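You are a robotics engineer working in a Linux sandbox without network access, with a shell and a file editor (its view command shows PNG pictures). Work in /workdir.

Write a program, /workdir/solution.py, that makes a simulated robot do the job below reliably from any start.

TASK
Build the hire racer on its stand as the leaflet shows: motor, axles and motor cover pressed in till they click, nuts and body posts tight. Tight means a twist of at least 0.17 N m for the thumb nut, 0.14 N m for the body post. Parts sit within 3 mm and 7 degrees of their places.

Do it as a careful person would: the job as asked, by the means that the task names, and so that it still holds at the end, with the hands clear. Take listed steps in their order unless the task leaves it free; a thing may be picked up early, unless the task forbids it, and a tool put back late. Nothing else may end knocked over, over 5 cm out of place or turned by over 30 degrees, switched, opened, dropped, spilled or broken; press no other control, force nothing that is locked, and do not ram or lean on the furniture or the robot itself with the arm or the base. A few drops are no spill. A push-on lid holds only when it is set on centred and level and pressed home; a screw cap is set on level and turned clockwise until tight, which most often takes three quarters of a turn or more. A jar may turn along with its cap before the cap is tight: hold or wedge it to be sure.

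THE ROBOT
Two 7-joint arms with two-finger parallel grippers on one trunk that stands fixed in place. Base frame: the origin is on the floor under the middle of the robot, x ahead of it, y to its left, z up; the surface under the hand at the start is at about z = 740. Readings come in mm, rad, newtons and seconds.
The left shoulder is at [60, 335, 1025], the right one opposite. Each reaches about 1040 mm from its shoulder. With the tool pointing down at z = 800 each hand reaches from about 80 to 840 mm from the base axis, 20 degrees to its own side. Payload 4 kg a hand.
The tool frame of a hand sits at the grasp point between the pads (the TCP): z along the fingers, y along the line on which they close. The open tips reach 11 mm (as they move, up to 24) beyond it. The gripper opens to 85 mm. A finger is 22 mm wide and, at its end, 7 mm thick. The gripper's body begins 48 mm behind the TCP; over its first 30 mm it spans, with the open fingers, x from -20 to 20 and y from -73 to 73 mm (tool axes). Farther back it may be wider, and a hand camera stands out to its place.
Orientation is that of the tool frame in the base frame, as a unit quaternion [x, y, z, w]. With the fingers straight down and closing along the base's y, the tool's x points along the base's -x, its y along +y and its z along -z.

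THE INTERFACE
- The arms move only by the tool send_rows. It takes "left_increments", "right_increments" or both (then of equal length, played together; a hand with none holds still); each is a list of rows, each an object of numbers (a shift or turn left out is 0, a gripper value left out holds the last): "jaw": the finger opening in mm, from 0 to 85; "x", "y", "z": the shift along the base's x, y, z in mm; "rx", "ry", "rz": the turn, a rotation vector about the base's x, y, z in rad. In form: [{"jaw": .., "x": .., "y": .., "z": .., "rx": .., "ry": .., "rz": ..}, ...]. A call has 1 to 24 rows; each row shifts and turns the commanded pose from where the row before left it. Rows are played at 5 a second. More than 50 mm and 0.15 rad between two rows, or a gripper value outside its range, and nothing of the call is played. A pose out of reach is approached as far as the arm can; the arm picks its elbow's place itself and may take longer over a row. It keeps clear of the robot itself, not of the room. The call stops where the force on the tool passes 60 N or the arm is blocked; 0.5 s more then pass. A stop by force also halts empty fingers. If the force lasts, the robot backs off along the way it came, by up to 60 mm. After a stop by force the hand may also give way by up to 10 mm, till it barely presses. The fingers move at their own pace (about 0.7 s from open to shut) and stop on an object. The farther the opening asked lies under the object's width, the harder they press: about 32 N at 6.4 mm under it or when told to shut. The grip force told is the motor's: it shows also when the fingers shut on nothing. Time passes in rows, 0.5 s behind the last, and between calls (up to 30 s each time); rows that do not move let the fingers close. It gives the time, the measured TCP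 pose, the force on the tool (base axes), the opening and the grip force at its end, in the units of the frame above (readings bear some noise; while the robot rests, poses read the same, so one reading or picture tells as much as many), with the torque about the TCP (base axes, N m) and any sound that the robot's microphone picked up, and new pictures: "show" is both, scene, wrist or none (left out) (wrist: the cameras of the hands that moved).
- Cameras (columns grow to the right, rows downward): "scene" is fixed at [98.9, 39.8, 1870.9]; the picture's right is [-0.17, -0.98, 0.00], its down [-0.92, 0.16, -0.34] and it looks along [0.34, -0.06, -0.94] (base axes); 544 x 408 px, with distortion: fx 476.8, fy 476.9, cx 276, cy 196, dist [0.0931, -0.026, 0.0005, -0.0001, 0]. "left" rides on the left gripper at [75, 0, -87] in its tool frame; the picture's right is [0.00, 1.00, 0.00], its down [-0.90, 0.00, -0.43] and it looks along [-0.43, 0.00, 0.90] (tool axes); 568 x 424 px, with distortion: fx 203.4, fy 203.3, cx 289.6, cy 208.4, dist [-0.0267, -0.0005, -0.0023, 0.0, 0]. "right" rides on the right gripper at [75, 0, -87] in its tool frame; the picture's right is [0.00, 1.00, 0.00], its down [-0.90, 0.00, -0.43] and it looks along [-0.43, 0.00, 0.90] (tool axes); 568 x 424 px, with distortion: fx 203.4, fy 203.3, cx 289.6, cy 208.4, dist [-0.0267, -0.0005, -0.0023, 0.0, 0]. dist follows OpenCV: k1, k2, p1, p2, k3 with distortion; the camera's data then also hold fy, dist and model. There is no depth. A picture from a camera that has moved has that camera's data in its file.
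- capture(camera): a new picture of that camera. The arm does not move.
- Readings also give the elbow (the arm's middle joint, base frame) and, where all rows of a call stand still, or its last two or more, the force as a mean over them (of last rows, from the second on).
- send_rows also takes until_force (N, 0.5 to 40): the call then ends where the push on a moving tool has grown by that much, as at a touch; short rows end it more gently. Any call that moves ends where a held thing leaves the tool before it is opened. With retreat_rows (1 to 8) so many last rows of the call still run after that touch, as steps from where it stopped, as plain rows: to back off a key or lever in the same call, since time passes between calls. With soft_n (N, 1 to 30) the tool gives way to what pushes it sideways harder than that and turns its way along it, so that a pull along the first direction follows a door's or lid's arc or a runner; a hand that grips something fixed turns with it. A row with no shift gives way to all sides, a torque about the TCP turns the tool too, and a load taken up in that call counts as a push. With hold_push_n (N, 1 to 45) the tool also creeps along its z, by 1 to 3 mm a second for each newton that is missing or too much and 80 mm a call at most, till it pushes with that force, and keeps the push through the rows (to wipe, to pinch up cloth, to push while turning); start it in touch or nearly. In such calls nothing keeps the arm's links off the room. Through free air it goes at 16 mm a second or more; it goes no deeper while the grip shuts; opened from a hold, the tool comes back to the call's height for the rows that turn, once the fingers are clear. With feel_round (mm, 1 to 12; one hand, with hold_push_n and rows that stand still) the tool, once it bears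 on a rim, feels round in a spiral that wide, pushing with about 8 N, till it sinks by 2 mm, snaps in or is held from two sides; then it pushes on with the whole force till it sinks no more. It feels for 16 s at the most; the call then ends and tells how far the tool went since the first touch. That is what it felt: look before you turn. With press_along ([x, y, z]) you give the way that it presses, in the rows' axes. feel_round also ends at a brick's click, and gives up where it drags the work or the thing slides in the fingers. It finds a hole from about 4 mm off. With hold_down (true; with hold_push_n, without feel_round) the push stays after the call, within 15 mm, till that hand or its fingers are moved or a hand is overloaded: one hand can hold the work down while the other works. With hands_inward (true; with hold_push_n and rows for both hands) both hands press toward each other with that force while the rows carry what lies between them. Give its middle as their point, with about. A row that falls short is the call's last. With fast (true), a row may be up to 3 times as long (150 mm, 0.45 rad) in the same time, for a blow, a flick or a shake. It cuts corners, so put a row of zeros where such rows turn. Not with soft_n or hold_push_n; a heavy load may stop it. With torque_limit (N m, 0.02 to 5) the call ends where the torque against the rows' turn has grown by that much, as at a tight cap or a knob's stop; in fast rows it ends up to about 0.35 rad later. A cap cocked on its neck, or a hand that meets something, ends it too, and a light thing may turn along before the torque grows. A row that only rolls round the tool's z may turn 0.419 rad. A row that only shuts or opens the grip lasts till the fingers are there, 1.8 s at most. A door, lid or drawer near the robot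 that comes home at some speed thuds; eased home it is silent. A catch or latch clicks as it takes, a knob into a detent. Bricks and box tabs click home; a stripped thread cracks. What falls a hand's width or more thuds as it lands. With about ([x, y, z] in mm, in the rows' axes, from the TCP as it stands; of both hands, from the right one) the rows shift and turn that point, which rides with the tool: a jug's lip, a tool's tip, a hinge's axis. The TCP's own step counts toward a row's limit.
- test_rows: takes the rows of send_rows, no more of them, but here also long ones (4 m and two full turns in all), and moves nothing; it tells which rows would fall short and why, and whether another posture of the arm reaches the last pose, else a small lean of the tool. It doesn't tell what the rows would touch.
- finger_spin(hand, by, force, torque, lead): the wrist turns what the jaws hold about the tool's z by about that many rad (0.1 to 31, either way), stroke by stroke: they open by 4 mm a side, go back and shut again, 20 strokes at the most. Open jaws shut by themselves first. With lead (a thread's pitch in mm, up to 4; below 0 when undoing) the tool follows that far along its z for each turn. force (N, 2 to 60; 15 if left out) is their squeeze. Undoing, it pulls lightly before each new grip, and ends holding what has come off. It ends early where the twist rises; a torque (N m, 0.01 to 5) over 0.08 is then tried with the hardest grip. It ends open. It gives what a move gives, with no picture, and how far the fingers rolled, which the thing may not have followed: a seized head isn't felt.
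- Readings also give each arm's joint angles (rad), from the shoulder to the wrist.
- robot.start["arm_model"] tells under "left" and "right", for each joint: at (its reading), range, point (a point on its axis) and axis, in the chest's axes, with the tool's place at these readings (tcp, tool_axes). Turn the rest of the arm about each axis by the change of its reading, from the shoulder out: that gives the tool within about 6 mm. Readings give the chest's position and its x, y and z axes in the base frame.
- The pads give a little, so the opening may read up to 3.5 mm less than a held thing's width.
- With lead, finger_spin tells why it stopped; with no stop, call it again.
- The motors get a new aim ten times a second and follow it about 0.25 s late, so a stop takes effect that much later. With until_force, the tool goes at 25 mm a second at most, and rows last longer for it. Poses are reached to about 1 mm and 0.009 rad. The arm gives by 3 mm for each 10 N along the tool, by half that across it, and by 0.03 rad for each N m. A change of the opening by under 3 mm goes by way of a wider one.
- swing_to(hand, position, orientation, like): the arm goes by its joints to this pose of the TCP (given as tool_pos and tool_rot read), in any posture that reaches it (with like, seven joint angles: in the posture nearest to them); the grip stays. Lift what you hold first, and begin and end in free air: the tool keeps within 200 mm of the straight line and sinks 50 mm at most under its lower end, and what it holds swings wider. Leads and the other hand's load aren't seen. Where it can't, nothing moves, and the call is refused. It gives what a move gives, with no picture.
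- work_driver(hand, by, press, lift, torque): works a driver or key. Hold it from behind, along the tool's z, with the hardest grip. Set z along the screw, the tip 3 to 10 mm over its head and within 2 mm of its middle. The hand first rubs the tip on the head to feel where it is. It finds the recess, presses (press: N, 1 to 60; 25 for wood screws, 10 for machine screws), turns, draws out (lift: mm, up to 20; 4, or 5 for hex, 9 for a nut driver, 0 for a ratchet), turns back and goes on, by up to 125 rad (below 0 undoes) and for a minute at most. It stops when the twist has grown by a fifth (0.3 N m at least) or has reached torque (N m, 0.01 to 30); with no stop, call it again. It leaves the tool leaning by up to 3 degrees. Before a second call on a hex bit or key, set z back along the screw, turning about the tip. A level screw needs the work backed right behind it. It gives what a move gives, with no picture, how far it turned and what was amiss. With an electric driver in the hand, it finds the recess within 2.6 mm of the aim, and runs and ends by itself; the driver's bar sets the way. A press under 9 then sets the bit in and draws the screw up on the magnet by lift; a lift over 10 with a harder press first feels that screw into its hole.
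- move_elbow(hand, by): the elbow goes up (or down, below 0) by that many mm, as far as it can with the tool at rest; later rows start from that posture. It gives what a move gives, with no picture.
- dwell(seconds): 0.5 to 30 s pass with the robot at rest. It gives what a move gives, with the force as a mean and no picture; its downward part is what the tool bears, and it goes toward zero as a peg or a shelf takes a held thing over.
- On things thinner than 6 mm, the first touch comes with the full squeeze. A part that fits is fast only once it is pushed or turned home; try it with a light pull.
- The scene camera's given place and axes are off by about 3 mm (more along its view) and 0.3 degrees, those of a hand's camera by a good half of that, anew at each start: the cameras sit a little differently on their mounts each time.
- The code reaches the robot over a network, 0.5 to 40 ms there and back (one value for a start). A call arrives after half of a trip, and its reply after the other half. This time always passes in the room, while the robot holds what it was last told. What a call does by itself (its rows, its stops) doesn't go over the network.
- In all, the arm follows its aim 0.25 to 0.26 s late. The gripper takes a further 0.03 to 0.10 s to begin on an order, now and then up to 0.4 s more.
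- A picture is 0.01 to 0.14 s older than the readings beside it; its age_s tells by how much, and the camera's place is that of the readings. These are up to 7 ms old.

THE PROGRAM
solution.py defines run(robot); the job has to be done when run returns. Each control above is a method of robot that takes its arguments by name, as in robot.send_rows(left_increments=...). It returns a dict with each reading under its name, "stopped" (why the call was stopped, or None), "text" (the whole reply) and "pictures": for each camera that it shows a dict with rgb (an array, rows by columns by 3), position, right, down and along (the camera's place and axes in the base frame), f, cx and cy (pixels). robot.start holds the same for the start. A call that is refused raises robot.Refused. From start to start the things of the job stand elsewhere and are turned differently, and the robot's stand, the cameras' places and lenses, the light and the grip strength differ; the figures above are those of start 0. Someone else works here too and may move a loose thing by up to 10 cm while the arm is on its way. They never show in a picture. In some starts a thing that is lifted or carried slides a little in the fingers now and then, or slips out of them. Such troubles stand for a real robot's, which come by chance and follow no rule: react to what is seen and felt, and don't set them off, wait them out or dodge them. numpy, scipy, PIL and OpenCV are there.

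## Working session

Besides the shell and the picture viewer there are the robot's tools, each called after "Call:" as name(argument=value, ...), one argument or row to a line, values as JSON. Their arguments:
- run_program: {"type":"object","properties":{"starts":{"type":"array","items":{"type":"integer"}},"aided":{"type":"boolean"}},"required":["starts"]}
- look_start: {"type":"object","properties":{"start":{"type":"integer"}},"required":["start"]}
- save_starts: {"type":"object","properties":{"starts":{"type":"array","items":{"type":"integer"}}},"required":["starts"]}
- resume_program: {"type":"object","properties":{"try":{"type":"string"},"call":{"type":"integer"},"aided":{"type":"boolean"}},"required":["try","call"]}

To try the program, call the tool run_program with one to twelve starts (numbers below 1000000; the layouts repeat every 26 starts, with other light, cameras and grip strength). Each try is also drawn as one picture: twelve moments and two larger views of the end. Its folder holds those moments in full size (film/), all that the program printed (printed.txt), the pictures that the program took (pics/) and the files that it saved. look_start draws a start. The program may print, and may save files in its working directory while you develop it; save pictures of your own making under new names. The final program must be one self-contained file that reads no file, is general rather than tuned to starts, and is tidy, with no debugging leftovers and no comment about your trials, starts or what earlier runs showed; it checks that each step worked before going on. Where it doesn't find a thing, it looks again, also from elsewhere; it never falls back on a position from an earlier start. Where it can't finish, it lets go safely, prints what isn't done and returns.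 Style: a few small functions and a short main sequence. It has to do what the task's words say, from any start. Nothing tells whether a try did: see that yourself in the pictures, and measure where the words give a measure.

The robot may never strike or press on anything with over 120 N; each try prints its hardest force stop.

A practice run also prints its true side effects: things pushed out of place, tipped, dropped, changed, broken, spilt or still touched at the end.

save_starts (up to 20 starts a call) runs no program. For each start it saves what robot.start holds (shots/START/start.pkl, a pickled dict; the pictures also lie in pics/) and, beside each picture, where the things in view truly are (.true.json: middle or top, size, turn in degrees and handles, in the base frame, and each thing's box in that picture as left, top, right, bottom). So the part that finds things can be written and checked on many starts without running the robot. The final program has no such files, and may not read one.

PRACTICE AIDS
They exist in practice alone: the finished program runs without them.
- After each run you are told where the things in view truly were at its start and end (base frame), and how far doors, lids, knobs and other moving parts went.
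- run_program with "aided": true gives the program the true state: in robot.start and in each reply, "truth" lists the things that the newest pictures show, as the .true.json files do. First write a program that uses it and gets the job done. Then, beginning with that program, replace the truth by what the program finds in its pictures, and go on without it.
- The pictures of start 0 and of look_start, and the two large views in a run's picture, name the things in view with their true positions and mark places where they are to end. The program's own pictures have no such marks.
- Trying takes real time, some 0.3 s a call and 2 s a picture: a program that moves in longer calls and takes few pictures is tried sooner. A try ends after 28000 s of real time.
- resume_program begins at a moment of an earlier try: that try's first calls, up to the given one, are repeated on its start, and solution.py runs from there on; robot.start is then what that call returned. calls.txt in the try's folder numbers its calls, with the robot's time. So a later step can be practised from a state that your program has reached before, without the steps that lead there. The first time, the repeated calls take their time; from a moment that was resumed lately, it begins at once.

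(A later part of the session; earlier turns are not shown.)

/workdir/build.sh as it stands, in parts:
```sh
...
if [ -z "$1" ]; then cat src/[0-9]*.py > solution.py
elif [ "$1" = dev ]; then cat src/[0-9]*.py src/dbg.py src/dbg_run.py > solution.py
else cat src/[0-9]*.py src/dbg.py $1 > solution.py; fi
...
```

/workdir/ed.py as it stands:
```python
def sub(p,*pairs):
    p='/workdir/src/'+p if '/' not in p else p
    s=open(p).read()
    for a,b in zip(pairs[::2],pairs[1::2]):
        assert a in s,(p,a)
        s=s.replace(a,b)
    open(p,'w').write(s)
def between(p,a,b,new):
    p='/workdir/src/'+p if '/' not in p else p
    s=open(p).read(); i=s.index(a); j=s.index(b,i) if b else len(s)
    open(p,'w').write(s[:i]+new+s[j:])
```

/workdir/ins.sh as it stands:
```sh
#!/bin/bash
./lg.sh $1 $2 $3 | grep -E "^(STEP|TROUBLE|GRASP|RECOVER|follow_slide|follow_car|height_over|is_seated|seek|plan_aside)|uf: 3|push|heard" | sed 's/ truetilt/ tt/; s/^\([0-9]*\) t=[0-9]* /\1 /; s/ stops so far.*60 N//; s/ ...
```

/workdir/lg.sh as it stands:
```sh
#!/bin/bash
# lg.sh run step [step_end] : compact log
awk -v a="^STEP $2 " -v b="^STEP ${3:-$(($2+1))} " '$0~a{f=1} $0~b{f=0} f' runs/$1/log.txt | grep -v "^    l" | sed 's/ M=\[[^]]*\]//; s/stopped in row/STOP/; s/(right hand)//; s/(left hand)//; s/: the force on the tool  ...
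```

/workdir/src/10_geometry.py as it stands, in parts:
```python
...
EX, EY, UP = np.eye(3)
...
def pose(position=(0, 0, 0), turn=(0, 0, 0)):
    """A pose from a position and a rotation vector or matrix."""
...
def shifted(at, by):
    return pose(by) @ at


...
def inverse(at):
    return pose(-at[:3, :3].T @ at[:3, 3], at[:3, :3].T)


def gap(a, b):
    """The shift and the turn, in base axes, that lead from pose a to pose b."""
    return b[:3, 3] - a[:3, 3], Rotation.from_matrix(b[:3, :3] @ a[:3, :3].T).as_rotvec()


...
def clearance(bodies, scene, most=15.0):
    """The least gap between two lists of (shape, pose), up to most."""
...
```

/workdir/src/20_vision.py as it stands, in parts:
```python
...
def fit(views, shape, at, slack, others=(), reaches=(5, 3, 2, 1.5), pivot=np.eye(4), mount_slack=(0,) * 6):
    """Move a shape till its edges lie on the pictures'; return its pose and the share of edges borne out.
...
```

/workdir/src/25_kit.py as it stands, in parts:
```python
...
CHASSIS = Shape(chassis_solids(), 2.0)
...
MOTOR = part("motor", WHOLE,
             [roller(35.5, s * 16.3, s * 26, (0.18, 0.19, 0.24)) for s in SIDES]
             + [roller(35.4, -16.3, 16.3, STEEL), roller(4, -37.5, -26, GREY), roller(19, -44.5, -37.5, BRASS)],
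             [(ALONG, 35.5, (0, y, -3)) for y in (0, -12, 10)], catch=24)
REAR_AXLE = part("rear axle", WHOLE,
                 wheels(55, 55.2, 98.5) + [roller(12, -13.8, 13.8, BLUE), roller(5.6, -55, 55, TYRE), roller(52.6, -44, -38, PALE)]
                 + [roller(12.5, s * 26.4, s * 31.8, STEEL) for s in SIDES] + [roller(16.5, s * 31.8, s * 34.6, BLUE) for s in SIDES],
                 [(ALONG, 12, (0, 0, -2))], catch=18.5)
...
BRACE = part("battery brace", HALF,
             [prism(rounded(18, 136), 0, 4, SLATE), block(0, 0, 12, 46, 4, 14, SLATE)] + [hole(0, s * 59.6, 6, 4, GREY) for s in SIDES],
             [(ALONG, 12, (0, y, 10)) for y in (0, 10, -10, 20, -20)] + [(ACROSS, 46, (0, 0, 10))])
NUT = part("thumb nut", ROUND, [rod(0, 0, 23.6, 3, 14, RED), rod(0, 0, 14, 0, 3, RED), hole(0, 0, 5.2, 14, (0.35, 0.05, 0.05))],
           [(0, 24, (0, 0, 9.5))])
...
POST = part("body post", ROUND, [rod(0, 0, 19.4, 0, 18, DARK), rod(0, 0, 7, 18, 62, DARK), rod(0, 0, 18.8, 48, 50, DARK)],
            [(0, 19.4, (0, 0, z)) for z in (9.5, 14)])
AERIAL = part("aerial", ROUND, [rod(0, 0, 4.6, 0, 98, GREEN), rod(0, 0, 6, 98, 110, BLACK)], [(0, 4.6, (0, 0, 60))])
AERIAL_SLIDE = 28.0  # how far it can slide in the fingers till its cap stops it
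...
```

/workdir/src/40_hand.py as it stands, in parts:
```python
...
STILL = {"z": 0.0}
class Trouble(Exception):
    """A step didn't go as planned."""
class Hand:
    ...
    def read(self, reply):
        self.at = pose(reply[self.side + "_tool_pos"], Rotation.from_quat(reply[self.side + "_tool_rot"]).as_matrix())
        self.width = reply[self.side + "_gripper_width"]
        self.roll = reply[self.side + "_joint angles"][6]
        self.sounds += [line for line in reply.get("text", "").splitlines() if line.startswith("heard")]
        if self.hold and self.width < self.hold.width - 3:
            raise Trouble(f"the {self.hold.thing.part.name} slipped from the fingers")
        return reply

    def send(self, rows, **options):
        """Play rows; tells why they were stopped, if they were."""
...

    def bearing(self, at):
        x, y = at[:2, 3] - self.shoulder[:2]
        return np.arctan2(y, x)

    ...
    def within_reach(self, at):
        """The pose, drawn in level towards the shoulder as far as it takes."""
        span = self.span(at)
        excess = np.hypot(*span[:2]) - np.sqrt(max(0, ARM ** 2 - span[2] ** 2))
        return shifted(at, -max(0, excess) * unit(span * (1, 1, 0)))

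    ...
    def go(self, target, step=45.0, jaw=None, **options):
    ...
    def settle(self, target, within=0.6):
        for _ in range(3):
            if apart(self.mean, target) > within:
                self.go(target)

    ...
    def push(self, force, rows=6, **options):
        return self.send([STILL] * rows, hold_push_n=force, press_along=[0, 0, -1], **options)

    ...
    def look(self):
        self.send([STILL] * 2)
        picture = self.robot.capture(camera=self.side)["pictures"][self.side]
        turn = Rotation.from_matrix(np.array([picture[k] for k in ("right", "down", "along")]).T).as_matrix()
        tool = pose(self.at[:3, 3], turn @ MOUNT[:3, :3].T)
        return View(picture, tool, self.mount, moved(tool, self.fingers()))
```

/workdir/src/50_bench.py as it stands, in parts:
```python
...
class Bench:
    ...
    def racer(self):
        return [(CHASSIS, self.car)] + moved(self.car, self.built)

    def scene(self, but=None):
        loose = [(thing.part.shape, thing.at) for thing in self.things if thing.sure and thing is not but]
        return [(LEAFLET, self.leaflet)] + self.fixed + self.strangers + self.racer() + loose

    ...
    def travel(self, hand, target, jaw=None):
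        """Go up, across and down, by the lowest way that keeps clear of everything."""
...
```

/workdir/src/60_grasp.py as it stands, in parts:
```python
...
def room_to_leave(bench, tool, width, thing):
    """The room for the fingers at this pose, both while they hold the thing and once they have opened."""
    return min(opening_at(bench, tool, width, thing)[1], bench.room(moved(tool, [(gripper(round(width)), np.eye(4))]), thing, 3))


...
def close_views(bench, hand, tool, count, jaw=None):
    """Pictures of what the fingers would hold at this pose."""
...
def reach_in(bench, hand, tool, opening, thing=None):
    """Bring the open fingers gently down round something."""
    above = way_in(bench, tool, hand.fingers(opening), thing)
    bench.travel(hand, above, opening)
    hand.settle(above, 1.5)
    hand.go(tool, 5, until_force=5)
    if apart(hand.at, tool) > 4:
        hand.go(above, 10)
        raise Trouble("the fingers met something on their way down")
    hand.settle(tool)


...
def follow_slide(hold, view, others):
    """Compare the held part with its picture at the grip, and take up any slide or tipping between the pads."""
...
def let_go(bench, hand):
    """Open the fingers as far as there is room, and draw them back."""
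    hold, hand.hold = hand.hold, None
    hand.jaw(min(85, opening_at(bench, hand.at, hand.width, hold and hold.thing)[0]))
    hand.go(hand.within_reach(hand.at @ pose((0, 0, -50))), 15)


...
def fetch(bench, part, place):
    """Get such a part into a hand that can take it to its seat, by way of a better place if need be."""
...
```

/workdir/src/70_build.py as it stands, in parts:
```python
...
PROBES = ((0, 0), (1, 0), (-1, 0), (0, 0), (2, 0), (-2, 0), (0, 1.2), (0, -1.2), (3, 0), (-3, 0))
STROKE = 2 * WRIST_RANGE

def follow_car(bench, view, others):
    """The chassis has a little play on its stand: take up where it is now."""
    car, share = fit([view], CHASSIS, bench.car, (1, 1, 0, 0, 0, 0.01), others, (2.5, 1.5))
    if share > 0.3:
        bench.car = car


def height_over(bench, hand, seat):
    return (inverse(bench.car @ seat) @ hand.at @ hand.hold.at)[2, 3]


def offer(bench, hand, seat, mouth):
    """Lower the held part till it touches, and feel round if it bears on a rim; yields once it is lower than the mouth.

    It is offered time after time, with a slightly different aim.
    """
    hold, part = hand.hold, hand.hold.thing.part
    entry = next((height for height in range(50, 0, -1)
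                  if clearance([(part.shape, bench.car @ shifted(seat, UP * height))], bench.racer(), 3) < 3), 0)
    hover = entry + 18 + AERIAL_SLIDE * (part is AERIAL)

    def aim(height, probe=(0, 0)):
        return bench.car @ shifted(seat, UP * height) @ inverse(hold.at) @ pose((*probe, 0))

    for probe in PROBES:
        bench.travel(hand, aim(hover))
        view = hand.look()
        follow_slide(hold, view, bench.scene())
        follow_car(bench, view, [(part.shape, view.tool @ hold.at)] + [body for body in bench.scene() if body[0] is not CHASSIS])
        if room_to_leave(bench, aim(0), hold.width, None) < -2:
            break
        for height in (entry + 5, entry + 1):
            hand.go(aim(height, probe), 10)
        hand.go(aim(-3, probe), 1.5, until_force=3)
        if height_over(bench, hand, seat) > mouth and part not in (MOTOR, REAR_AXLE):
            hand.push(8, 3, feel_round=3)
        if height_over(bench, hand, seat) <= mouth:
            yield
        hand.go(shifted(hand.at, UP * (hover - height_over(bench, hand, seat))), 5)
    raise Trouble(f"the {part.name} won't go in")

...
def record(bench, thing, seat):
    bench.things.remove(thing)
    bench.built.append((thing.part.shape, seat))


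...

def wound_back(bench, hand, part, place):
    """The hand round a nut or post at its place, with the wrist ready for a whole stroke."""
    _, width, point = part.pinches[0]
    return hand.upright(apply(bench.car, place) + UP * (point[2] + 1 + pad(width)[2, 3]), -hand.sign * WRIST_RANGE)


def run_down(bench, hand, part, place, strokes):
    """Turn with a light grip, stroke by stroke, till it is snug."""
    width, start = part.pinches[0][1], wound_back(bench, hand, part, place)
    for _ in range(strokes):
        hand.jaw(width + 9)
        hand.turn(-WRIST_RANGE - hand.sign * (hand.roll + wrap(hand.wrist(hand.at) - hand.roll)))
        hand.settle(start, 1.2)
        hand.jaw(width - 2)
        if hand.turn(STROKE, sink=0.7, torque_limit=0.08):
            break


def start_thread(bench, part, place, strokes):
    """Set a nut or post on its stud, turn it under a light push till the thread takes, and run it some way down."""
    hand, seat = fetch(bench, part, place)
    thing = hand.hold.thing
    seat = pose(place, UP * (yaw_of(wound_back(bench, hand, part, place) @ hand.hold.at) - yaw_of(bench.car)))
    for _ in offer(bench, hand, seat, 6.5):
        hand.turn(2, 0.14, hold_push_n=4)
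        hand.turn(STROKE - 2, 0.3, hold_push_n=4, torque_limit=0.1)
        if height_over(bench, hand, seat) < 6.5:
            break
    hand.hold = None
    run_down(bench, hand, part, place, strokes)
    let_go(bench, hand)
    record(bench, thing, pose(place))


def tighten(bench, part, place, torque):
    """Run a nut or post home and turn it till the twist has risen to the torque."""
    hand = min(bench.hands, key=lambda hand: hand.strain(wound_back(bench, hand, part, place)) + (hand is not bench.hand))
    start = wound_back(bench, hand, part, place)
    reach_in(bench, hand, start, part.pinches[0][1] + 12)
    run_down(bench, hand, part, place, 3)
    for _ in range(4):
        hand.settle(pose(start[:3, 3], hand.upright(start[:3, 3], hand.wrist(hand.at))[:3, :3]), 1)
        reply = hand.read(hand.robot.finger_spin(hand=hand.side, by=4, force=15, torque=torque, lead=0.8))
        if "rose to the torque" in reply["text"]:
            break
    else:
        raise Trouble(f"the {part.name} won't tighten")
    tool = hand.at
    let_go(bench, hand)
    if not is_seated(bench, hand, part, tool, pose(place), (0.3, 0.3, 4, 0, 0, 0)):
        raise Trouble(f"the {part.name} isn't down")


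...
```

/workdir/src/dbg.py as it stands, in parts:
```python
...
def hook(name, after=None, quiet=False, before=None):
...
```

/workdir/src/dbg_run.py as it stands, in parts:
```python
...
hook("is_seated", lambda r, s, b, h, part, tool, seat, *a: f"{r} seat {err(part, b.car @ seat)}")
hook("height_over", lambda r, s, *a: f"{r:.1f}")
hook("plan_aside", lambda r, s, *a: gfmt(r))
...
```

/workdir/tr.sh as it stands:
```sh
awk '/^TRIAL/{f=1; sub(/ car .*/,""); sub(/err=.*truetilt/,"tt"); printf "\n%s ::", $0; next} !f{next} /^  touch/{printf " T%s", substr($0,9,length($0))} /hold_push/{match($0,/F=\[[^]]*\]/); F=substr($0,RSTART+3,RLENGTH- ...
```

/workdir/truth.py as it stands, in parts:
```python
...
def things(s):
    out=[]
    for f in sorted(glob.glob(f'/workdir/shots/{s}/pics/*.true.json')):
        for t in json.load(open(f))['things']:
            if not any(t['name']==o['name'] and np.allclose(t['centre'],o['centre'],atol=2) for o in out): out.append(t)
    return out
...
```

```bash
cd /workdir && grep -m2 -B12 -A8 "mean force" runs/007_start0/printed.txt | cut -c1-250 | head -50; awk '/TRIAL body post/{f=1} f' runs/020_start*/log.txt | grep -v "^    l" | sed 's/ M=\[[^]]*\]//; s/stopped in row/STOP/; s/(right hand)//; s/(left hand)//; s/: the force on the tool changed.*//; s/ q7=[^ ]*//; s/ ([0-9.]*s)//; s/^ *\.* *//; s/  */ /g; s/until_force/uf/; s/hold_push_n/push/; s/torque_limit/tl/'"; s/'//g" | cut -c1-230 | head -36
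```

```text
2.0343573791429774
 t=26.6 r p=[553.7, -146.6, 863.8] F=[-0.9, 0.1, 0.0] M=[0.02, -0.07, -0.01] w=85.1 g=0.1 q7=2.14 
1.3031909481629964
 t=29.5 r p=[521.3, 25.2, 854.8] F=[0.8, -0.8, 0.5] M=[-0.02, 0.01, -0.02] w=85.1 g=0.1 q7=0.675 
1.1333949416575633
 t=33.3 r p=[485.1, -49.0, 865.4] F=[0.2, -0.3, -0.3] M=[0.04, 0.0, -0.01] w=85.1 g=0.0 q7=-0.604 
0.8495347287832066
 t=36.0 r p=[515.8, -125.3, 865.8] F=[-0.5, 1.1, -0.1] M=[0.02, -0.02, 0.01] w=85.1 g=0.0 q7=-1.655 
right [520.01008841 -50.12348475 740.        ] 89.79212721551725 0.6153268219383922 (array([ 0.08431211,  0.13454308, -0.59313731]), array([0.00366755, 0.00171942, 0.00283103]))
{'stopped': None, 'text': 'right hand would fall short: row 1 (row 1: joint 4 at its end (1 is at the shoulder); short by 58.0 mm and 0.227 rad; no clear posture reaches the last pose from here; it does with the tool turned by [0.0, -0.524, 0.0] rad 
{'stopped': None, 'text': 'every row is in reach', 'every row is in reach': '', 'truth': [{'name': 'short battery', 'centre': [374.0, 379.0, 752.0], 'size': [47.0, 96.0, 25.0], 'yaw': -146.0, 'tilt': 0, 'foot_top_z': [740.0, 765.0]}, {'name': 'steeri
{'stopped': None, 'text': 'right hand would fall short: row 1 (row 1: joint 6, 7 at its end (1 is at the shoulder); short by 21.0 mm and 0.454 rad; another posture of the arm reaches the last pose)', 'right hand would fall short': 'row 1 (row 1: join
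open t=47.4 l p=[330.7, 199.0, 787.1] F=[-1.0, 0.2, 0.5] M=[-0.02, -0.01, 0.0] w=85.2 g=0.0 q7=1.306 left_mean force: [0.02, -0.16, -0.29] | right_mean force: [-0.06, -0.19, 0.01]
touch t=49.8 l p=[330.8, 198.4, 750.9] F=[-0.2, 0.0, 0.8] M=[0.0, -0.01, 0.02] w=85.2 g=0.0 q7=1.307 stopped in row 9 (left hand): the force on the tool changed by as much as was asked; the commanded pose now lies on the row's line, as far along as t
11.014202253363628
dwell t=51.3 l p=[330.9, 198.3, 751.0] F=[-0.2, 1.5, 0.9] M=[0.0, -0.02, 0.0] w=85.2 g=0.1 q7=1.307 left_mean force: [-0.44, 0.33, 0.83] | right_mean force: [-0.02, 0.0, -0.15]
up t=52.0 l p=[331.2, 199.2, 781.1] F=[0.3, -0.3, -0.5] M=[0.01, 0.01, -0.02] w=85.2 g=0.0 q7=1.297 
open t=54.0 l p=[329.2, 199.8, 788.9] F=[1.2, 0.1, 0.1] M=[0.03, -0.01, -0.01] w=47.4 g=0.1 q7=1.292 left_mean force: [-0.04, 0.12, 0.17] | right_mean force: [0.31, -0.1, 0.01]
touch t=56.0 l p=[329.9, 200.1, 761.3] F=[-0.4, -0.4, 1.1] M=[0.05, -0.07, -0.04] w=47.4 g=0.2 q7=1.295 stopped in row 7 (left hand): the force on the tool changed by as much as was asked; the commanded pose now lies on the row's line, as far along a
21.609980772748855
dwell t=57.5 l p=[330.0, 199.1, 761.6] F=[-0.7, -0.2, -0.7] M=[0.0, -0.01, 0.0] w=47.4 g=0.0 q7=1.293 left_mean force: [-0.07, -0.01, 0.2] | right_mean force: [-0.01, 0.15, -0.16]
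up t=58.3 l p=[330.3, 198.0, 791.5] F=[-0.5, 0.4, 0.1] M=[0.02, 0.01, 0.01] w=47.4 g=0.0 q7=1.276 
open t=60.3 l p=[329.7, 200.5, 789.5] F=[-1.1, 0.2, 0.0] M=[0.02, 0.0, 0.03] w=20.1 g=0.0 q7=1.272 left_mean force: [0.16, -0.04, 0.2] | right_mean force: [-0.19, 0.03, 0.12]
touch t=62.3 l p=[328.4, 201.3, 764.2] F=[-0.3, -0.4, 0.9] M=[-0.02, 0.01, 0.01] w=20.1 g=0.1 q7=1.276 stopped in row 7 (left hand): the force on the tool changed by as much as was asked; the commanded pose now lies on the row's line, as far along as
TRIAL body post (-1.8, 0) slid [0.0 0.0 0.0 0.0 0.0 0.0] err=[-0.2 0.7 -0.1] yaw 0.0 truetilt 0 car [619.8 -50.1 740.0 0.0 0.0 90.1]
268 t=428 r 2r [0.1 -1.3 -13.0 0.0] -> [588.3 95.7 838.1 135.3 0.3] F=[0.1 1.0 0.0] w=19.4 g=31.7 
269 t=429 r 1r [0.4 0.1 -3.5 -0.0] -> [588.8 95.9 834.9 135.3 0.3] F=[-1.4 -0.5 0.0] w=19.4 g=31.6 
270 t=430 r 11r [0.3 0.0 -15.7 -0.0] {uf: 3} -> [589.5 96.0 832.4 135.4 0.4] F=[0.3 0.8 -0.2] w=19.4 g=32.2 STOP 5 
touch [-1.2 -1.2 9.7 -0.0 -0.3 0.3]
271 t=437 r 3r [0 0 0.0 0] {push: 8 feel_round: 3} -> [590.3 98.2 826.0 135.0 0.6] F=[-0.3 -0.5 1.0] w=19.4 g=31.8 the right tool went since the first touch: [0.9 1.2 -0.3] | STOP 3 : it sank and bears again or is held from two si
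at [0.6 -0.4 3.3 -0.3 0.3 -0.2]
272 t=439 r 6r [0.0 0.0 26.7 0.0] -> [591.5 98.2 852.5 135.0 0.3] F=[-0.5 0.1 -2.9] w=19.4 g=31.6 
273 t=440 r 1r [-1.9 -0.4 0.2 0.0] -> [589.3 98.2 851.6 134.8 0.5] F=[-0.2 -0.2 -2.1] w=19.4 g=32.2 
274 t=441 r 1r [0.1 -0.2 0.5 0.0] -> [589.5 98.4 853.1 135.3 0.3] F=[-0.7 -0.1 -1.7] w=19.4 g=31.6 
275 t=442 r 2r [0 0 0.0 0] -> [589.5 98.4 852.9 135.3 0.4] F=[0.0 -0.6 -2.7] w=19.4 g=32.0 
TRIAL body post (0, -2.6) slid [-0.2 1.0 0.3 5.0 -0.3 0.0] err=[0.4 0.1 -0.6] yaw 0.0 truetilt 6 car [619.8 -50.1 740.0 0.0 0.0 90.1]
277 t=443 r 2r [1.8 1.1 -13.5 -0.0] -> [590.8 98.8 839.5 135.4 5.3] F=[-0.7 -0.5 -2.4] w=19.4 g=32.2 
278 t=443 r 1r [0.2 0.1 -4.1 -0.0] -> [591.0 99.1 835.8 134.9 5.6] F=[0.2 0.2 -2.0] w=19.4 g=32.0 
279 t=446 r 11r [0.1 -0.0 -16.2 0.0] {uf: 3} -> [590.8 99.4 827.1 134.9 5.3] F=[0.3 0.2 -1.8] w=19.4 g=31.9 STOP 8 
touch [1.6 -1.3 4.8 -0.1 0.2 -0.2]
280 t=447 r 6r [0.0 0.0 25.2 -0.0] -> [590.3 100.0 852.7 135.0 5.2] F=[0.3 -0.1 -2.8] w=19.4 g=32.4 
281 t=448 r 1r [-1.8 -0.6 -0.2 0.0] -> [589.7 98.6 852.3 135.5 5.1] F=[0.6 0.0 -2.3] w=19.4 g=31.2 
282 t=449 r 2r [0 0 0.0 0] -> [589.7 98.6 852.2 135.5 5.2] F=[0.0 -0.3 -2.7] w=19.4 g=31.6 
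TRIAL body post (-0.9, 0.9) slid [0.0 1.2 -0.3 4.7 0.0 -0.0] err=[-0.5 0.4 -0.5] yaw 0.0 truetilt 6 car [619.8 -50.1 740.0 0.0 0.0 90.1]
284 t=450 r 2r [-2.1 0.1 -12.8 -0.0] -> [587.3 99.6 839.6 135.3 9.7] F=[0.5 0.2 -2.2] w=19.4 g=31.5 
285 t=451 r 1r [-0.1 -0.2 -4.0 -0.0] -> [586.3 99.2 835.6 135.0 9.9] F=[0.8 0.3 -1.7] w=19.4 g=31.8 
286 t=453 r 11r [0.2 -0.1 -16.0 0.0] {uf: 3} -> [586.6 98.8 830.4 135.1 9.8] F=[-1.0 0.9 -2.1] w=19.4 g=32.1 STOP 6 
touch [-2.0 0.1 7.9 0.1 0.5 -0.1]
287 t=470 r 3r [0 0 0.0 0] {push: 8 feel_round: 3} -> [582.0 101.2 827.9 136.1 10.2] F=[-0.8 -0.5 5.1] w=19.4 g=31.5 the right tool went since the first touch: [-4.4 2.0 -1.0]
at [-3.7 4.9 5.4 -0.3 1.0 0.9]
288 t=472 r 5r [0.0 0.0 24.6 0.0] -> [581.7 103.4 848.7 137.1 10.0] F=[1.0 0.7 -2.7] w=19.4 g=31.7 
289 t=472 r 1r [6.1 -3.5 3.8 -0.03] -> [587.1 99.5 852.1 135.5 9.7] F=[0.1 0.1 -2.1] w=19.4 g=31.7 
290 t=473 r 2r [0 0 0.0 0] -> [587.0 99.4 852.4 135.5 9.7] F=[-0.2 0.1 -3.0] w=19.4 g=31.6 
TRIAL body post (0, 1.8) slid [0.1 0.9 1.6 6.1 0.0 -0.0] err=[0.5 -0.3 0.4] yaw 0.0 truetilt 6 car [619.8 -50.1 740.0 0.0 0.0 90.1]
292 t=474 r 2r [-3.0 1.6 -14.7 -0.0] -> [584.0 101.5 837.3 135.1 16.1] F=[-0.7 0.2 -3.4] w=19.4 g=31.1 
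293 t=475 r 1r [0.2 -0.0 -3.9 0.0] -> [583.9 101.8 834.1 135.1 16.4] F=[-0.5 1.1 -1.6] w=19.4 g=32.2 
294 t=477 r 11r [0.2 -0.1 -16.2 0.0] {uf: 3} -> [584.3 102.1 831.0 135.2 16.2] F=[0.0 1.4 -3.0] w=19.4 g=31.5 STOP 5 
touch [-1.0 1.8 10.5 -0.2 0.3 0.0]
295 t=484 r 3r [0 0 0.0 0] {push: 8 feel_round: 3} -> [582.2 102.2 827.9 135.8 16.5] F=[0.0 0.5 -2.1] w=19.4 g=32.0 the right tool went since the first touch: [-1.5 0.1 -1.4] | STOP 3 : it sank and bears again or is held from two 
at [-3.0 3.3 7.4 -0.4 1.7 0.5]
```

```bash
cd /workdir && for r in 016_start2 018_start65 018_start66 018_start76; do echo == $r; ./lg.sh $r 8 | grep -E "^(GRASP|follow_slide|seen|is_seated|TROUBLE|height)" | cut -c1-150; done; grep -h "TRIAL battery brace" runs/020*/log.txt | cut -c1-140; cat show.py
```

```text
== 016_start2
GRASP left tool [431.0 278.9 769.5 -175.8 0.0] wrist -0.2 w 12 open 28 end [469.3 0.9 798.0 0.0 0.0 89.9]
follow_slide: moved [0.0 0.0 0.0 0.0 0.0 0.0] err=[-0.1 0.4 -0.3] yaw -0.3 truetilt 0
height_over: 0.0
height_over: -0.1
== 018_start65
GRASP left tool [400.6 178.8 769.5 -113.1 0.0] wrist -1.6 w 12 open 16.4 end [470.9 -49.7 798.0 0.0 0.0 90.6]
follow_slide: moved [0.2 0.8 -0.5 5.4 -0.0 0.0] err=[-0.8 -0.2 1.1] yaw 0.3 truetilt 0
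height_over: 6.0
height_over: 6.0
follow_slide: moved [0.0 0.0 0.0 -0.0 0.0 -0.0] err=[-0.4 0.6 1.7] yaw 0.4 truetilt 6
height_over: 1.1
== 018_start66
GRASP right tool [472.0 5.4 769.5 -138.4 0.0] wrist 0.0 w 12 open 28 end [619.5 -150.3 798.0 0.0 0.0 90.0]
follow_slide: moved [0.0 0.0 0.0 0.0 0.0 0.0] err=[-0.3 -0.5 1.3] yaw 0.3 truetilt 0
height_over: 1.2
== 018_start76
GRASP left tool [656.8 148.1 769.5 -95.3 0.0] wrist -1.8 w 12 open 28 end [568.9 0.4 798.0 0.0 0.0 89.3]
follow_slide: moved [0.0 0.0 0.0 0.0 0.0 0.0] err=[-0.4 -0.2 -0.6] yaw -0.3 truetilt 0
height_over: -0.1
TRIAL battery brace (0, -2.6) slid [-0.1 1.5 -5.1 3.7 0.0 -0.1] err=[-0.6 0.1 -5.0] yaw -0.1 truetilt 0 car [419.8 -50.3 740.0 0.0 0.0 90.3]
TRIAL battery brace (-0.9, 0.9) slid [0.1 1.2 -1.5 3.0 -0.0 0.0] err=[-1.8 0.2 -6.8] yaw -0.5 truetilt 2 car [420.7 -49.9 740.0 0.0 0.0 90.2
TRIAL battery brace (0, 1.8) slid [0.0 0.0 0.0 0.0 -0.0 -0.0] err=[-1.2 0.4 -6.5] yaw 0.3 truetilt 4 car [420.7 -50.2 740.0 0.0 0.0 90.4]
TRIAL battery brace (1.4, -1.4) slid [0.0 0.0 0.0 0.0 -0.0 -0.0] err=[-0.9 0.3 -7.3] yaw 0.2 truetilt 5 car [420.9 -50.0 740.0 0.0 0.0 90.6]
TRIAL battery brace (-1.8, 0) slid [0.0 1.8 -3.4 3.8 -0.0 0.0] err=[-2.4 0.2 -10.5] yaw -0.2 truetilt 3 car [420.6 -49.7 740.0 0.0 0.0 90.7]
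TRIAL battery brace (-0.9, 0.9) slid [-0.0 1.6 -3.9 2.8 0.0 0.1] err=[-0.9 0.2 -3.8] yaw -0.3 truetilt 0 car [470.2 0.4 740.0 0.0 0.0 89.4]
TRIAL battery brace (0, 1.8) slid [0.0 0.0 0.0 0.0 0.0 0.0] err=[-1.5 0.5 -3.6] yaw 0.3 truetilt 3 car [470.2 -0.1 740.0 0.0 0.0 89.5]
TRIAL battery brace (1.4, -1.4) slid [0.0 0.0 0.0 0.0 0.0 0.0] err=[-0.5 0.6 -3.5] yaw -0.3 truetilt 3 car [470.2 0.1 740.0 0.0 0.0 89.6]
TRIAL battery brace (-1.8, 0) slid [-0.1 0.9 -2.9 4.2 0.0 -0.0] err=[-1.8 0.1 -7.2] yaw -0.4 truetilt 1 car [470.1 0.6 740.0 0.0 0.0 89.5]
TRIAL battery brace (0, -2.6) slid [0.1 0.9 -0.4 4.5 -0.0 0.0] err=[-1.3 0.6 -8.7] yaw 0.3 truetilt 1 car [470.6 0.0 740.0 0.0 0.0 89.7]
# show.py run call... : pictures with held part / chassis overlay
from dev import *
D=shots('runs/'+sys.argv[1]); ims=[]; over=os.environ.get('O','1')=='1'; box=eval(os.environ.get('B','(84,20,484,330)')); z=float(os.environ.get('Z',1.6))
for c in map(int,sys.argv[2:]):
    s=min(D['shots'],key=lambda s:abs(s['call']-c)); v=mk(s)
    scene=([(SHAPES[s['held'][0]],v.tool@s['held'][1])] if s['held'] else [])+[(CHASSIS,s['car'])]
    im=overlay(v,scene,z,box) if over else bright(cv2.resize(v.rgb[box[1]:box[3],box[0]:box[2]].clip(0,255).astype(np.uint8),None,fx=z,fy=z,interpolation=cv2.INTER_CUBIC))
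    im=np.ascontiguousarray(im); cv2.putText(im,str(s['call']),(5,20),0,.7,(255,255,0),2); ims.append(im)
n=int(os.environ.get('C',3)); ims+=[ims[0]*0]*(-len(ims)%n) if len(ims)>n else []
cv2.imwrite('v/a.png',np.vstack([np.hstack(ims[i:i+n]) for i in range(0,len(ims),n)])[...,::-1])
```

```bash
cd /workdir && ./lg.sh 018_start65 8 | grep -n -B3 "^seen\|^follow_slide" | cut -c1-150 | head -30; grep -n "look .* call" runs/018_start65/log.txt | awk -F'call ' '{print $2}' | tr '\n' ' ' | cut -c1-600
```

```text
39-fit: seen share 0.68 moved [0.2 -1.6 3.9 -3.0 -0.0 0.1]
40-fit: seen share 0.61 moved [0.2 0.4 -1.2 3.3 -0.0 0.1]
41-fit: seen share 0.62 moved [0.2 -1.1 6.6 -5.0 -0.0 0.0]
42:follow_slide: moved [0.2 0.8 -0.5 5.4 -0.0 0.0] err=[-0.8 -0.2 1.1] yaw 0.3 truetilt 0
--
66-fit: seen share 0.51 moved [-0.1 -1.5 4.0 -8.3 0.0 0.1]
67-fit: seen share 0.64 moved [0.0 1.0 0.9 0.8 -0.0 0.1]
68-fit: seen share 0.60 moved [-0.0 0.5 9.2 -9.3 0.0 -0.0]
69:follow_slide: moved [0.0 0.0 0.0 -0.0 0.0 -0.0] err=[-0.4 0.6 1.7] yaw 0.4 truetilt 6
5 8 11 14 18 21 24 27 33 36 39 42 46 49 52 55 58 61 66 72 81 85 88 96 102 113 118 122 129 137 146 149 157 163 172 175 178 184 190 197 204 211 220 226 231 238 244 254 258 261 267 273 279 286 293 300 307 315 324 331 334 339 345 352 358 368 372 376 381 387 396 401 404 412 418 425 428 435 443 446 449 452 455 462 468 474 481 490 493 496 503 509 516 525 529 532 541 547 575 578 583 591 635 670 691 694 697 704 710 717 724 733 737 740 746 752 759 766 775 780 785 792 801 806 813 820 867 871 874 877 881 886 895 902 951 954 958 965 971 978 985 991 998 1005 1013 1023 1026 1029 1034 1037 1040 1047 1050 1053
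```

```bash
cd /workdir && ./lg.sh 018_start65 8 | sed -n '1p;15,27p' | cut -c1-150; OMP_NUM_THREADS=1 O=0 Z=1.3 python3 show.py 018_start65 468 474 481
```

```text
STEP 8 press_in battery brace t=606 call 490 cpu 54
498 t=614 l 1r [-0.6 -0.4 -15.0 -0.0] -> [401.7 180.3 799.5 -113.0 0.1] F=[0.1 0.1 -1.0] w=15.8 g=0.0 
499 t=616 l 7r [-0.4 -0.5 -30.0 -0.0] {uf: 5} -> [399.9 176.1 771.0 -113.0 0.3] F=[0.4 -0.1 -1.0] w=15.8 g=0.0 STOP 7 
500 t=617 l 1r [0.7 2.7 -1.5 -0.0] -> [400.9 179.6 768.8 -113.5 0.2] F=[0.4 -0.2 0.0] w=15.8 g=0.1 
501 t=618 l 1r [0 0 0 0] [0.0] -> [401.0 179.7 768.8 -113.5 0.2] F=[0.8 0.4 1.0] w=12.0 g=21.4 
502 t=619 l 2r [0 0 0.0 0] -> [401.0 179.6 768.8 -113.5 0.2] F=[-0.1 0.1 -0.1] w=12.0 g=22.1 
504 t=621 l 6r [0.2 0.4 29.7 -0.0] {uf: 10} -> [401.4 180.5 798.4 -113.5 0.4] F=[0.0 -0.7 0.3] w=12.0 g=21.4 
pick_up: width 12.0 marks 159
505 t=622 l 2r [0.3 0.6 45.3 0.0] -> [400.8 179.5 843.1 -113.6 0.2] F=[-0.4 -0.2 -0.4] w=12.0 g=21.8 
506 t=624 l 9r [70.6 -229.8 20.1 -1.15] -> [473.9 -52.6 864.9 -179.2 0.4] F=[0.1 0.6 0.1] w=12.0 g=21.3 
507 t=625 l 1r [-2.1 3.0 -1.1 -0.0] -> [470.0 -47.9 863.2 -179.7 0.5] F=[-0.4 0.0 0.1] w=12.0 g=21.7 
508 t=626 l 2r [0 0 0.0 0] -> [470.2 -48.2 862.4 -179.7 0.5] F=[0.1 0.1 0.2] w=12.0 g=22.0 
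fit: seen share 0.53 moved [0.1 -0.0 -0.0 0.0 -0.0 0.0]
fit: seen share 0.70 moved [0.1 0.1 -2.8 0.7 -0.0 0.2]
```

View /workdir/v/a.png

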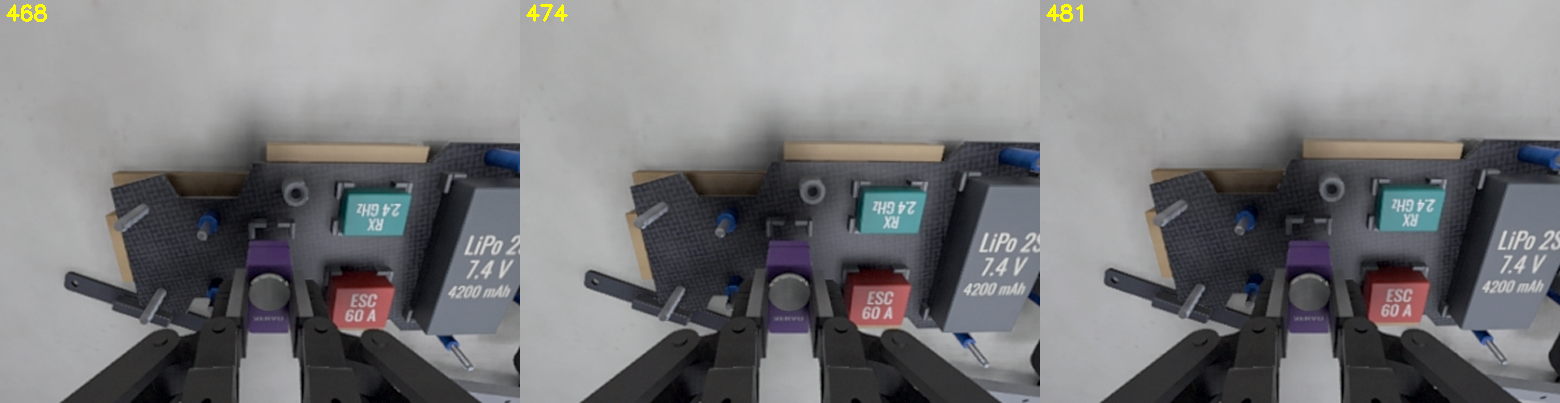

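```bash
cd /workdir && OMP_NUM_THREADS=1 O=0 Z=1.3 python3 show.py 018_start65 503 509 516
```

```text
(no output)
```

View /workdir/v/a.png

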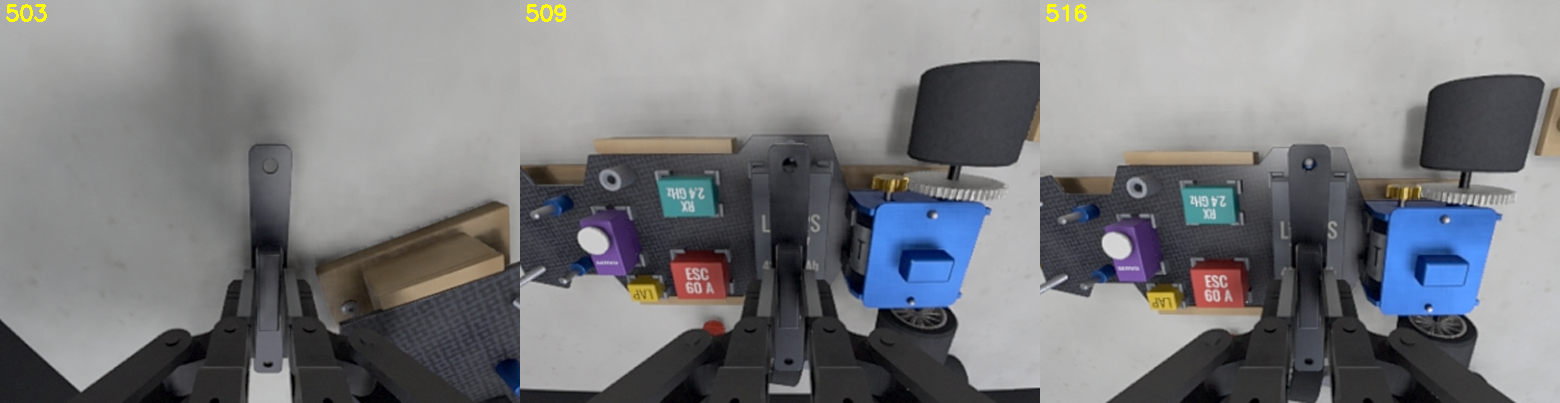

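```bash
cd /workdir && cat ed.py && python3 - <<'EOF'
from ed import *
between('src/70_build.py', 'def follow_car(', 'def wound_back(', '''def follow_car(bench, view, others):
    """The chassis has a little play on its stand: take up where it is now."""
    for slack, reaches in (((1, 1, 0, 0, 0, 0.01), (2.5, 1.5)), ((8, 8, 0, 0, 0, 0.05), (12, 6, 3, 1.5))):
        car, share = fit([view], CHASSIS, bench.car, slack, others, reaches)
        if share > 0.3:
            bench.car = car
            return


def off_seat(bench, hand, seat):
    """Where the held part is, as seen from its seat."""
    return (inverse(bench.car @ seat) @ hand.at @ hand.hold.at)[:3, 3]


def take_aim(bench, hand, hover):
    """Look how the part sits in the fingers and how the chassis stands. The dark brace shows only against the table."""
    hold, part = hand.hold, hand.hold.thing.part
    bench.travel(hand, hand.within_reach(hover @ pose(55 * EX * (part is BRACE))))
    view = hand.look()
    follow_slide(hold, view, bench.scene())
    follow_car(bench, view, [(part.shape, view.tool @ hold.at)] + [body for body in bench.scene() if body[0] is not CHASSIS])


def work_in(bench, hand, seat, mouth):
    """Push the held part on for as long as it sinks, and feel round if it then still bears on a rim."""
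    height, before = off_seat(bench, hand, seat)[2], np.inf
    while mouth < height < before - 2:
        hand.push(5)
        height, before = off_seat(bench, hand, seat)[2], height
    if height > mouth and not hand.clicked():
        hand.push(8, 3, feel_round=3)


def pushed_home(hand, part):
    """Push the held part down; one that has a catch must be heard to click."""
    for force in (20, 35) if part.catch else (6,):
        hand.push(force)
        if not part.catch or hand.clicked():
            return True
    return False


def holds_fast(hand, weight):
    """Try the held part with a light pull; if it holds, the hand goes back."""
    was = hand.at
    hand.settle(shifted(was, 5 * UP), 1.5)
    hand.send([STILL] * 3)
    fast = hand.load > weight + 1.8
    if fast:
        hand.go(was, 2)
    return fast


def insert(bench, hand, seat, mouth):
    """Lower the held part till it touches, work it past the mouth of its seat and push it home.

    It is offered time after time, with a slightly different aim.
    """
    hold, part, hand.sounds = hand.hold, hand.hold.thing.part, []
    entry = next((height for height in range(50, 0, -1)
                  if clearance([(part.shape, bench.car @ shifted(seat, UP * height))], bench.racer(), 3) < 3), 0)
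    hover = entry + 18 + AERIAL_SLIDE * (part is AERIAL)

    def aim(height, probe=(0, 0)):
        return bench.car @ shifted(seat, UP * height) @ inverse(hold.at) @ pose((*probe, 0))

    for probe in PROBES:
        take_aim(bench, hand, aim(hover))
        weight = hand.load
        if room_to_leave(bench, aim(0), hold.width, None) < -2:
            break
        for height in (hover,) * (part is BRACE) + (entry + 5, entry + 1):
            hand.go(aim(height, probe), 10)
        hand.go(aim(-3, probe), 1.5, until_force=3)
        if part not in (MOTOR, REAR_AXLE):
            work_in(bench, hand, seat, mouth)
        *beside, height = off_seat(bench, hand, seat)
        if (hand.clicked() or -6 < height <= mouth and np.hypot(*beside) < 4.5) and pushed_home(hand, part):
            return
        if off_seat(bench, hand, seat)[2] < 12 and holds_fast(hand, weight):
            return
        hand.go(shifted(hand.at, UP * (hover - off_seat(bench, hand, seat)[2])), 5)
    raise Trouble(f"the {part.name} won't go in")


def is_seated(bench, hand, part, tool, seat, proud=0.0):
    """Look at a part that was let go at its seat, and again from other sides if it doesn't seem to sit right."""
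    others = [body for body in bench.scene() if body[0] is not part.shape]
    slack = (0.3, 0.3, 4, 0, 0, 0) if part in (NUT, POST) else (1.5, 1.5, 1.5, 0.04, 0.04, 0.03)
    for count in (1, 3):
        at, share = fit(close_views(bench, hand, tool, count), part.shape, bench.car @ seat, slack, others,
                        (8, 4, 2, 1.5) if part is AERIAL else (4, 2, 1.5))
        shift, turn = gap(seat, inverse(bench.car) @ at)
        if share > 0.25 and max(np.hypot(*shift[:2]), shift[2] - proud, 25 * np.linalg.norm(turn)) < 3:
            return True
    return False


def leave(bench, hand, thing, seat, proud=0.0):
    """Let go of a part at its seat, make sure that it sits there, and note it as built."""
    tool, thing.at = hand.at, bench.car @ seat
    let_go(bench, hand)
    thing.sure = True
    if not (thing.part.catch and hand.clicked() or is_seated(bench, hand, thing.part, tool, seat, proud)):
        thing.sure = False
        raise Trouble(f"the {thing.part.name} doesn't sit right")
    bench.things.remove(thing)
    bench.built.append((thing.part.shape, seat))


def press_in(bench, part, place):
    """Set a part into its place and press it home."""
    hand, seat = fetch(bench, part, place)
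    insert(bench, hand, seat, part.catch or 4.5)
    leave(bench, hand, hand.hold.thing, seat)


''')
sub('src/70_build.py', '''    for _ in offer(bench, hand, seat, 6.5):
        hand.turn(2, 0.14, hold_push_n=4)
        hand.turn(STROKE - 2, 0.3, hold_push_n=4, torque_limit=0.1)
        if height_over(bench, hand, seat) < 6.5:
            break
    hand.hold = None
    run_down(bench, hand, part, place, strokes)
    let_go(bench, hand)
    record(bench, thing, pose(place))
''', '''    insert(bench, hand, seat, 6.5)
    hand.turn(2, 0.14, hold_push_n=4)
    hand.turn(STROKE - 2, 0.3, hold_push_n=4, torque_limit=0.1)
    hand.hold = None
    run_down(bench, hand, part, place, strokes)
    leave(bench, hand, thing, pose(place), proud=5)
''', "pose(place), (0.3, 0.3, 4, 0, 0, 0)):", "pose(place)):")
sub('src/40_hand.py', '''        self.roll = reply[self.side + "_joint angles"][6]
''', '''        self.roll = reply[self.side + "_joint angles"][6]
        self.load = -reply.get(self.side + "_mean force", reply[self.side + "_contact_force"])[2]
''', '''    def bearing(self, at):''', '''    def clicked(self):
        return any("snap" in sound or "click" in sound for sound in self.sounds)

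    def bearing(self, at):''')
sub('src/dbg_run.py', 'hook("height_over", lambda r, s, *a: f"{r:.1f}")', 'hook("off_seat", lambda r, s, *a: str(np.round(r, 1)))\nhook("holds_fast", lambda r, s, h, w: f"{r} load {h.load} weight {w}")')
EOF
sed -i 's/height_over/off_seat|holds_fast/' ins.sh
grep -h "heard" runs/018*/log.txt runs/016*/log.txt runs/020*/log.txt | grep -o "heard[^|]*" | sed 's/[0-9.]\+/N/g' | sort | uniq -c
```

```text
def sub(p,*pairs):
    p='/workdir/src/'+p if '/' not in p else p
    s=open(p).read()
    for a,b in zip(pairs[::2],pairs[1::2]):
        assert a in s,(p,a)
        s=s.replace(a,b)
    open(p,'w').write(s)
def between(p,a,b,new):
    p='/workdir/src/'+p if '/' not in p else p
    s=open(p).read(); i=s.index(a); j=s.index(b,i) if b else len(s)
    open(p,'w').write(s[:i]+new+s[j:])
      1 heard: pop
      1 heard: pop 
      8 heard: snap
     16 heard: snap 
      1 heard: thud
      2 heard: thud 
```

```bash
cd /workdir && grep -B3 -A3 "heard: pop" runs/018*/log.txt runs/016*/log.txt runs/020*/log.txt | sed 's/ M=\[[^]]*\]//' | cut -c1-260; grep -h "^STEP\|heard: pop" runs/018*/log.txt runs/016*/log.txt | grep -B1 "heard: pop" | cut -c1-80
```

```text
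runs/018_start76/log.txt-    . 307 t=422 r 6r [0 0 0.0 0]  {'hold_push_n': 20} -> [567.0 -97.0 815.5 179.4 15.1] F=[-2.8 -3.3 13.0] w=12.7 g=27.1 q7=-0.10 stops so far: 1 the hardest at 60 N
runs/018_start76/log.txt-    . 308 t=424 r 6r [0 0 0.0 0]  {'hold_push_n': 35} -> [571.3 -96.7 810.3 179.4 16.3] F=[-3.3 -6.1 32.7] w=12.6 g=26.4 q7=-0.09 stops so far: 1 the hardest at 60 N
runs/018_start76/log.txt-  height_over (0.0s): -0.4
runs/018_start76/log.txt:    . 309 t=427 r 10r [0.0 0.0 45.4 0.0]   -> [568.7 -97.0 832.5 179.2 15.4] F=[6.6 -0.3 -2.9] w=12.6 g=26.8 q7=-0.13 heard: pop | stops so far: 1 the hardest at 60 N
runs/018_start76/log.txt-    . 310 t=428 r 2r [0.0 0.0 52.5 0.0]   -> [565.0 -96.6 887.0 179.4 14.8] F=[0.5 -0.6 -2.1] w=12.6 g=26.9 q7=-0.17 stops so far: 1 the hardest at 60 N
runs/018_start76/log.txt-    . 311 t=428 r 1r [-0.8 -0.7 -2.5 0.0]   -> [564.2 -97.2 884.3 179.3 15.2] F=[-0.3 0.4 -1.3] w=12.6 g=27.2 q7=-0.17 stops so far: 1 the hardest at 60 N
runs/018_start76/log.txt-    . 312 t=429 r 1r [-0.0 -0.1 -28.6 0.0]   -> [566.1 -97.8 857.5 179.5 15.5] F=[2.3 0.1 1.4] w=12.6 g=27.0 q7=-0.16 stops so far: 1 the hardest at 60 N
--
runs/020_start64/log.txt-    . 305 t=504 r 6r [0.0 0.0 30.0 0.0]   -> [578.0 102.8 851.9 136.2 19.7] F=[-0.4 0.1 -3.0] w=19.4 g=32.0 q7=-1.34 
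runs/020_start64/log.txt-    . 306 t=507 r 2r [0.0 0.0 50.2 0.0]   -> [578.1 102.4 902.3 136.1 19.5] F=[-0.5 0.5 -3.1] w=19.4 g=31.9 q7=-1.34 
runs/020_start64/log.txt-    . 307 t=510 r 12r [17.8 -381.6 0.2 1.55]   -> [594.7 -280.1 901.4 -134.6 20.0] F=[-0.9 0.2 -1.6] w=19.4 g=31.8 q7=0.68 
runs/020_start64/log.txt:    . 308 t=511 r 3r [1.1 1.1 -104.0 -0.0]   -> [602.1 -279.2 822.5 -135.0 21.7] F=[-8.8 -3.0 42.8] w=19.4 g=31.4 q7=0.67 heard: pop
runs/020_start64/log.txt-    . 309 t=513 r 5r [0.0 0.0 217.5 -0.0]   -> [596.1 -278.4 1013.0 -135.3 19.8] F=[0.5 -0.9 -1.3] w=19.4 g=32.0 q7=0.68 
runs/020_start64/log.txt-    . 310 t=514 r 5r [-196.1 0.0 27.0 -0.0]   -> [400.1 -276.9 1043.2 -135.3 19.9] F=[-0.2 -0.2 0.5] w=19.4 g=32.3 q7=1.08 
runs/020_start64/log.txt-    . 311 t=519 r swing_to [0 0 0 0]  {'position': [370.0 -480.0 1000.0]} -> [370.0 -479.8 999.7 155.0 0.2] F=[-0.6 -0.5 0.0] w=19.4 g=31.2 q7=0.10 
STEP 2 press_in rear axle t=300 call 214 cpu 46
    . 309 t=427 r 10r [0.0 0.0 45.4 0.0]   -> [568.7 -97.0 832.5 179.2 15.4] F=[
```

```bash
cd /workdir && grep -n "heard" runs/018_start76/log.txt | sed 's/ M=\[[^]]*\]//' | cut -c1-200 | head -8; grep -n -E "^    \. 30[0-8] " runs/018_start76/log.txt | sed 's/ M=\[[^]]*\]//' | cut -c1-200
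```

```text
344:    . 207 t=293 l 6r [0.0 -0.1 -8.8 -0.0]  {'until_force': 3} -> [567.3 -59.9 806.8 179.5 0.3] F=[-0.1 -1.8 1.1] w=35.1 g=26.7 q7=-0.47 heard: snap | stopped in row 6 (left hand): the force on the
564:    . 309 t=427 r 10r [0.0 0.0 45.4 0.0]   -> [568.7 -97.0 832.5 179.2 15.4] F=[6.6 -0.3 -2.9] w=12.6 g=26.8 q7=-0.13 heard: pop | stops so far: 1 the hardest at 60 N
815:    . 415 t=564 r 6r [0 0 0.0 0]  {'hold_push_n': 20} -> [569.3 -96.4 810.7 179.5 0.3] F=[-6.0 -5.4 19.2] w=12.8 g=27.3 q7=-0.10 heard: snap | stops so far: 1 the hardest at 60 N
816:    . 416 t=566 r 1r [0 0 0 0] [17.200000000000003]  -> [569.4 -97.8 811.7 179.7 0.2] F=[0.3 -3.1 1.9] w=16.7 g=0.2 q7=-0.10 heard: snap | stops so far: 1 the hardest at 60 N
867:    . 440 t=591 r 11r [-0.1 0.1 -15.1 -0.0]  {'until_force': 3} -> [568.4 -76.6 841.3 89.1 1.3] F=[0.9 -0.5 -2.1] w=16.3 g=27.1 q7=-1.55 heard: snap | stops so far: 1 the hardest at 60 N | stopped
1501:    . 831 t=1252 r 6r [0 0 0.0 0]  {'hold_push_n': 20} -> [569.8 157.9 811.1 179.3 0.3] F=[-7.3 -7.8 19.5] w=16.2 g=26.5 q7=-0.76 heard: snap | stops so far: 1 the hardest at 60 N
534:    . 300 t=414 r 1r [0.2 1.0 -1.2 0.0]   -> [569.1 -96.5 885.9 179.5 0.1] F=[0.1 0.0 -1.0] w=12.4 g=26.8 q7=-0.20 stops so far: 1 the hardest at 60 N
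535:    . 301 t=415 r 1r [-0.1 -0.3 -28.9 0.0]   -> [569.9 -97.9 855.7 179.4 0.5] F=[2.7 -0.4 -1.6] w=12.4 g=27.2 q7=-0.20 stops so far: 1 the hardest at 60 N
536:    . 302 t=416 r 2r [0 0 0.0 0]   -> [569.9 -97.8 855.7 179.5 0.5] F=[2.9 0.9 -1.1] w=12.4 g=26.7 q7=-0.20 stops so far: 1 the hardest at 60 N
557:    . 304 t=417 r 2r [-3.9 0.0 -13.3 0.0]   -> [564.9 -96.6 844.2 179.5 15.1] F=[0.5 -0.1 -0.8] w=12.4 g=26.5 q7=-0.12 stops so far: 1 the hardest at 60 N
558:    . 305 t=418 r 1r [0.2 -0.2 -4.4 0.0]   -> [564.9 -96.7 839.2 179.5 14.9] F=[-0.4 -1.1 -1.0] w=12.4 g=26.3 q7=-0.12 stops so far: 1 the hardest at 60 N
559:    . 306 t=421 r 21r [0.2 -0.2 -31.0 0.0]  {'until_force': 3} -> [565.8 -97.1 825.9 179.5 14.9] F=[0.7 -0.3 0.7] w=12.4 g=26.8 q7=-0.11 stops so far: 1 the hardest at 60 N | stopped in row 12 (ri
561:    . 307 t=422 r 6r [0 0 0.0 0]  {'hold_push_n': 20} -> [567.0 -97.0 815.5 179.4 15.1] F=[-2.8 -3.3 13.0] w=12.7 g=27.1 q7=-0.10 stops so far: 1 the hardest at 60 N
562:    . 308 t=424 r 6r [0 0 0.0 0]  {'hold_push_n': 35} -> [571.3 -96.7 810.3 179.4 16.3] F=[-3.3 -6.1 32.7] w=12.6 g=26.4 q7=-0.09 stops so far: 1 the hardest at 60 N
```

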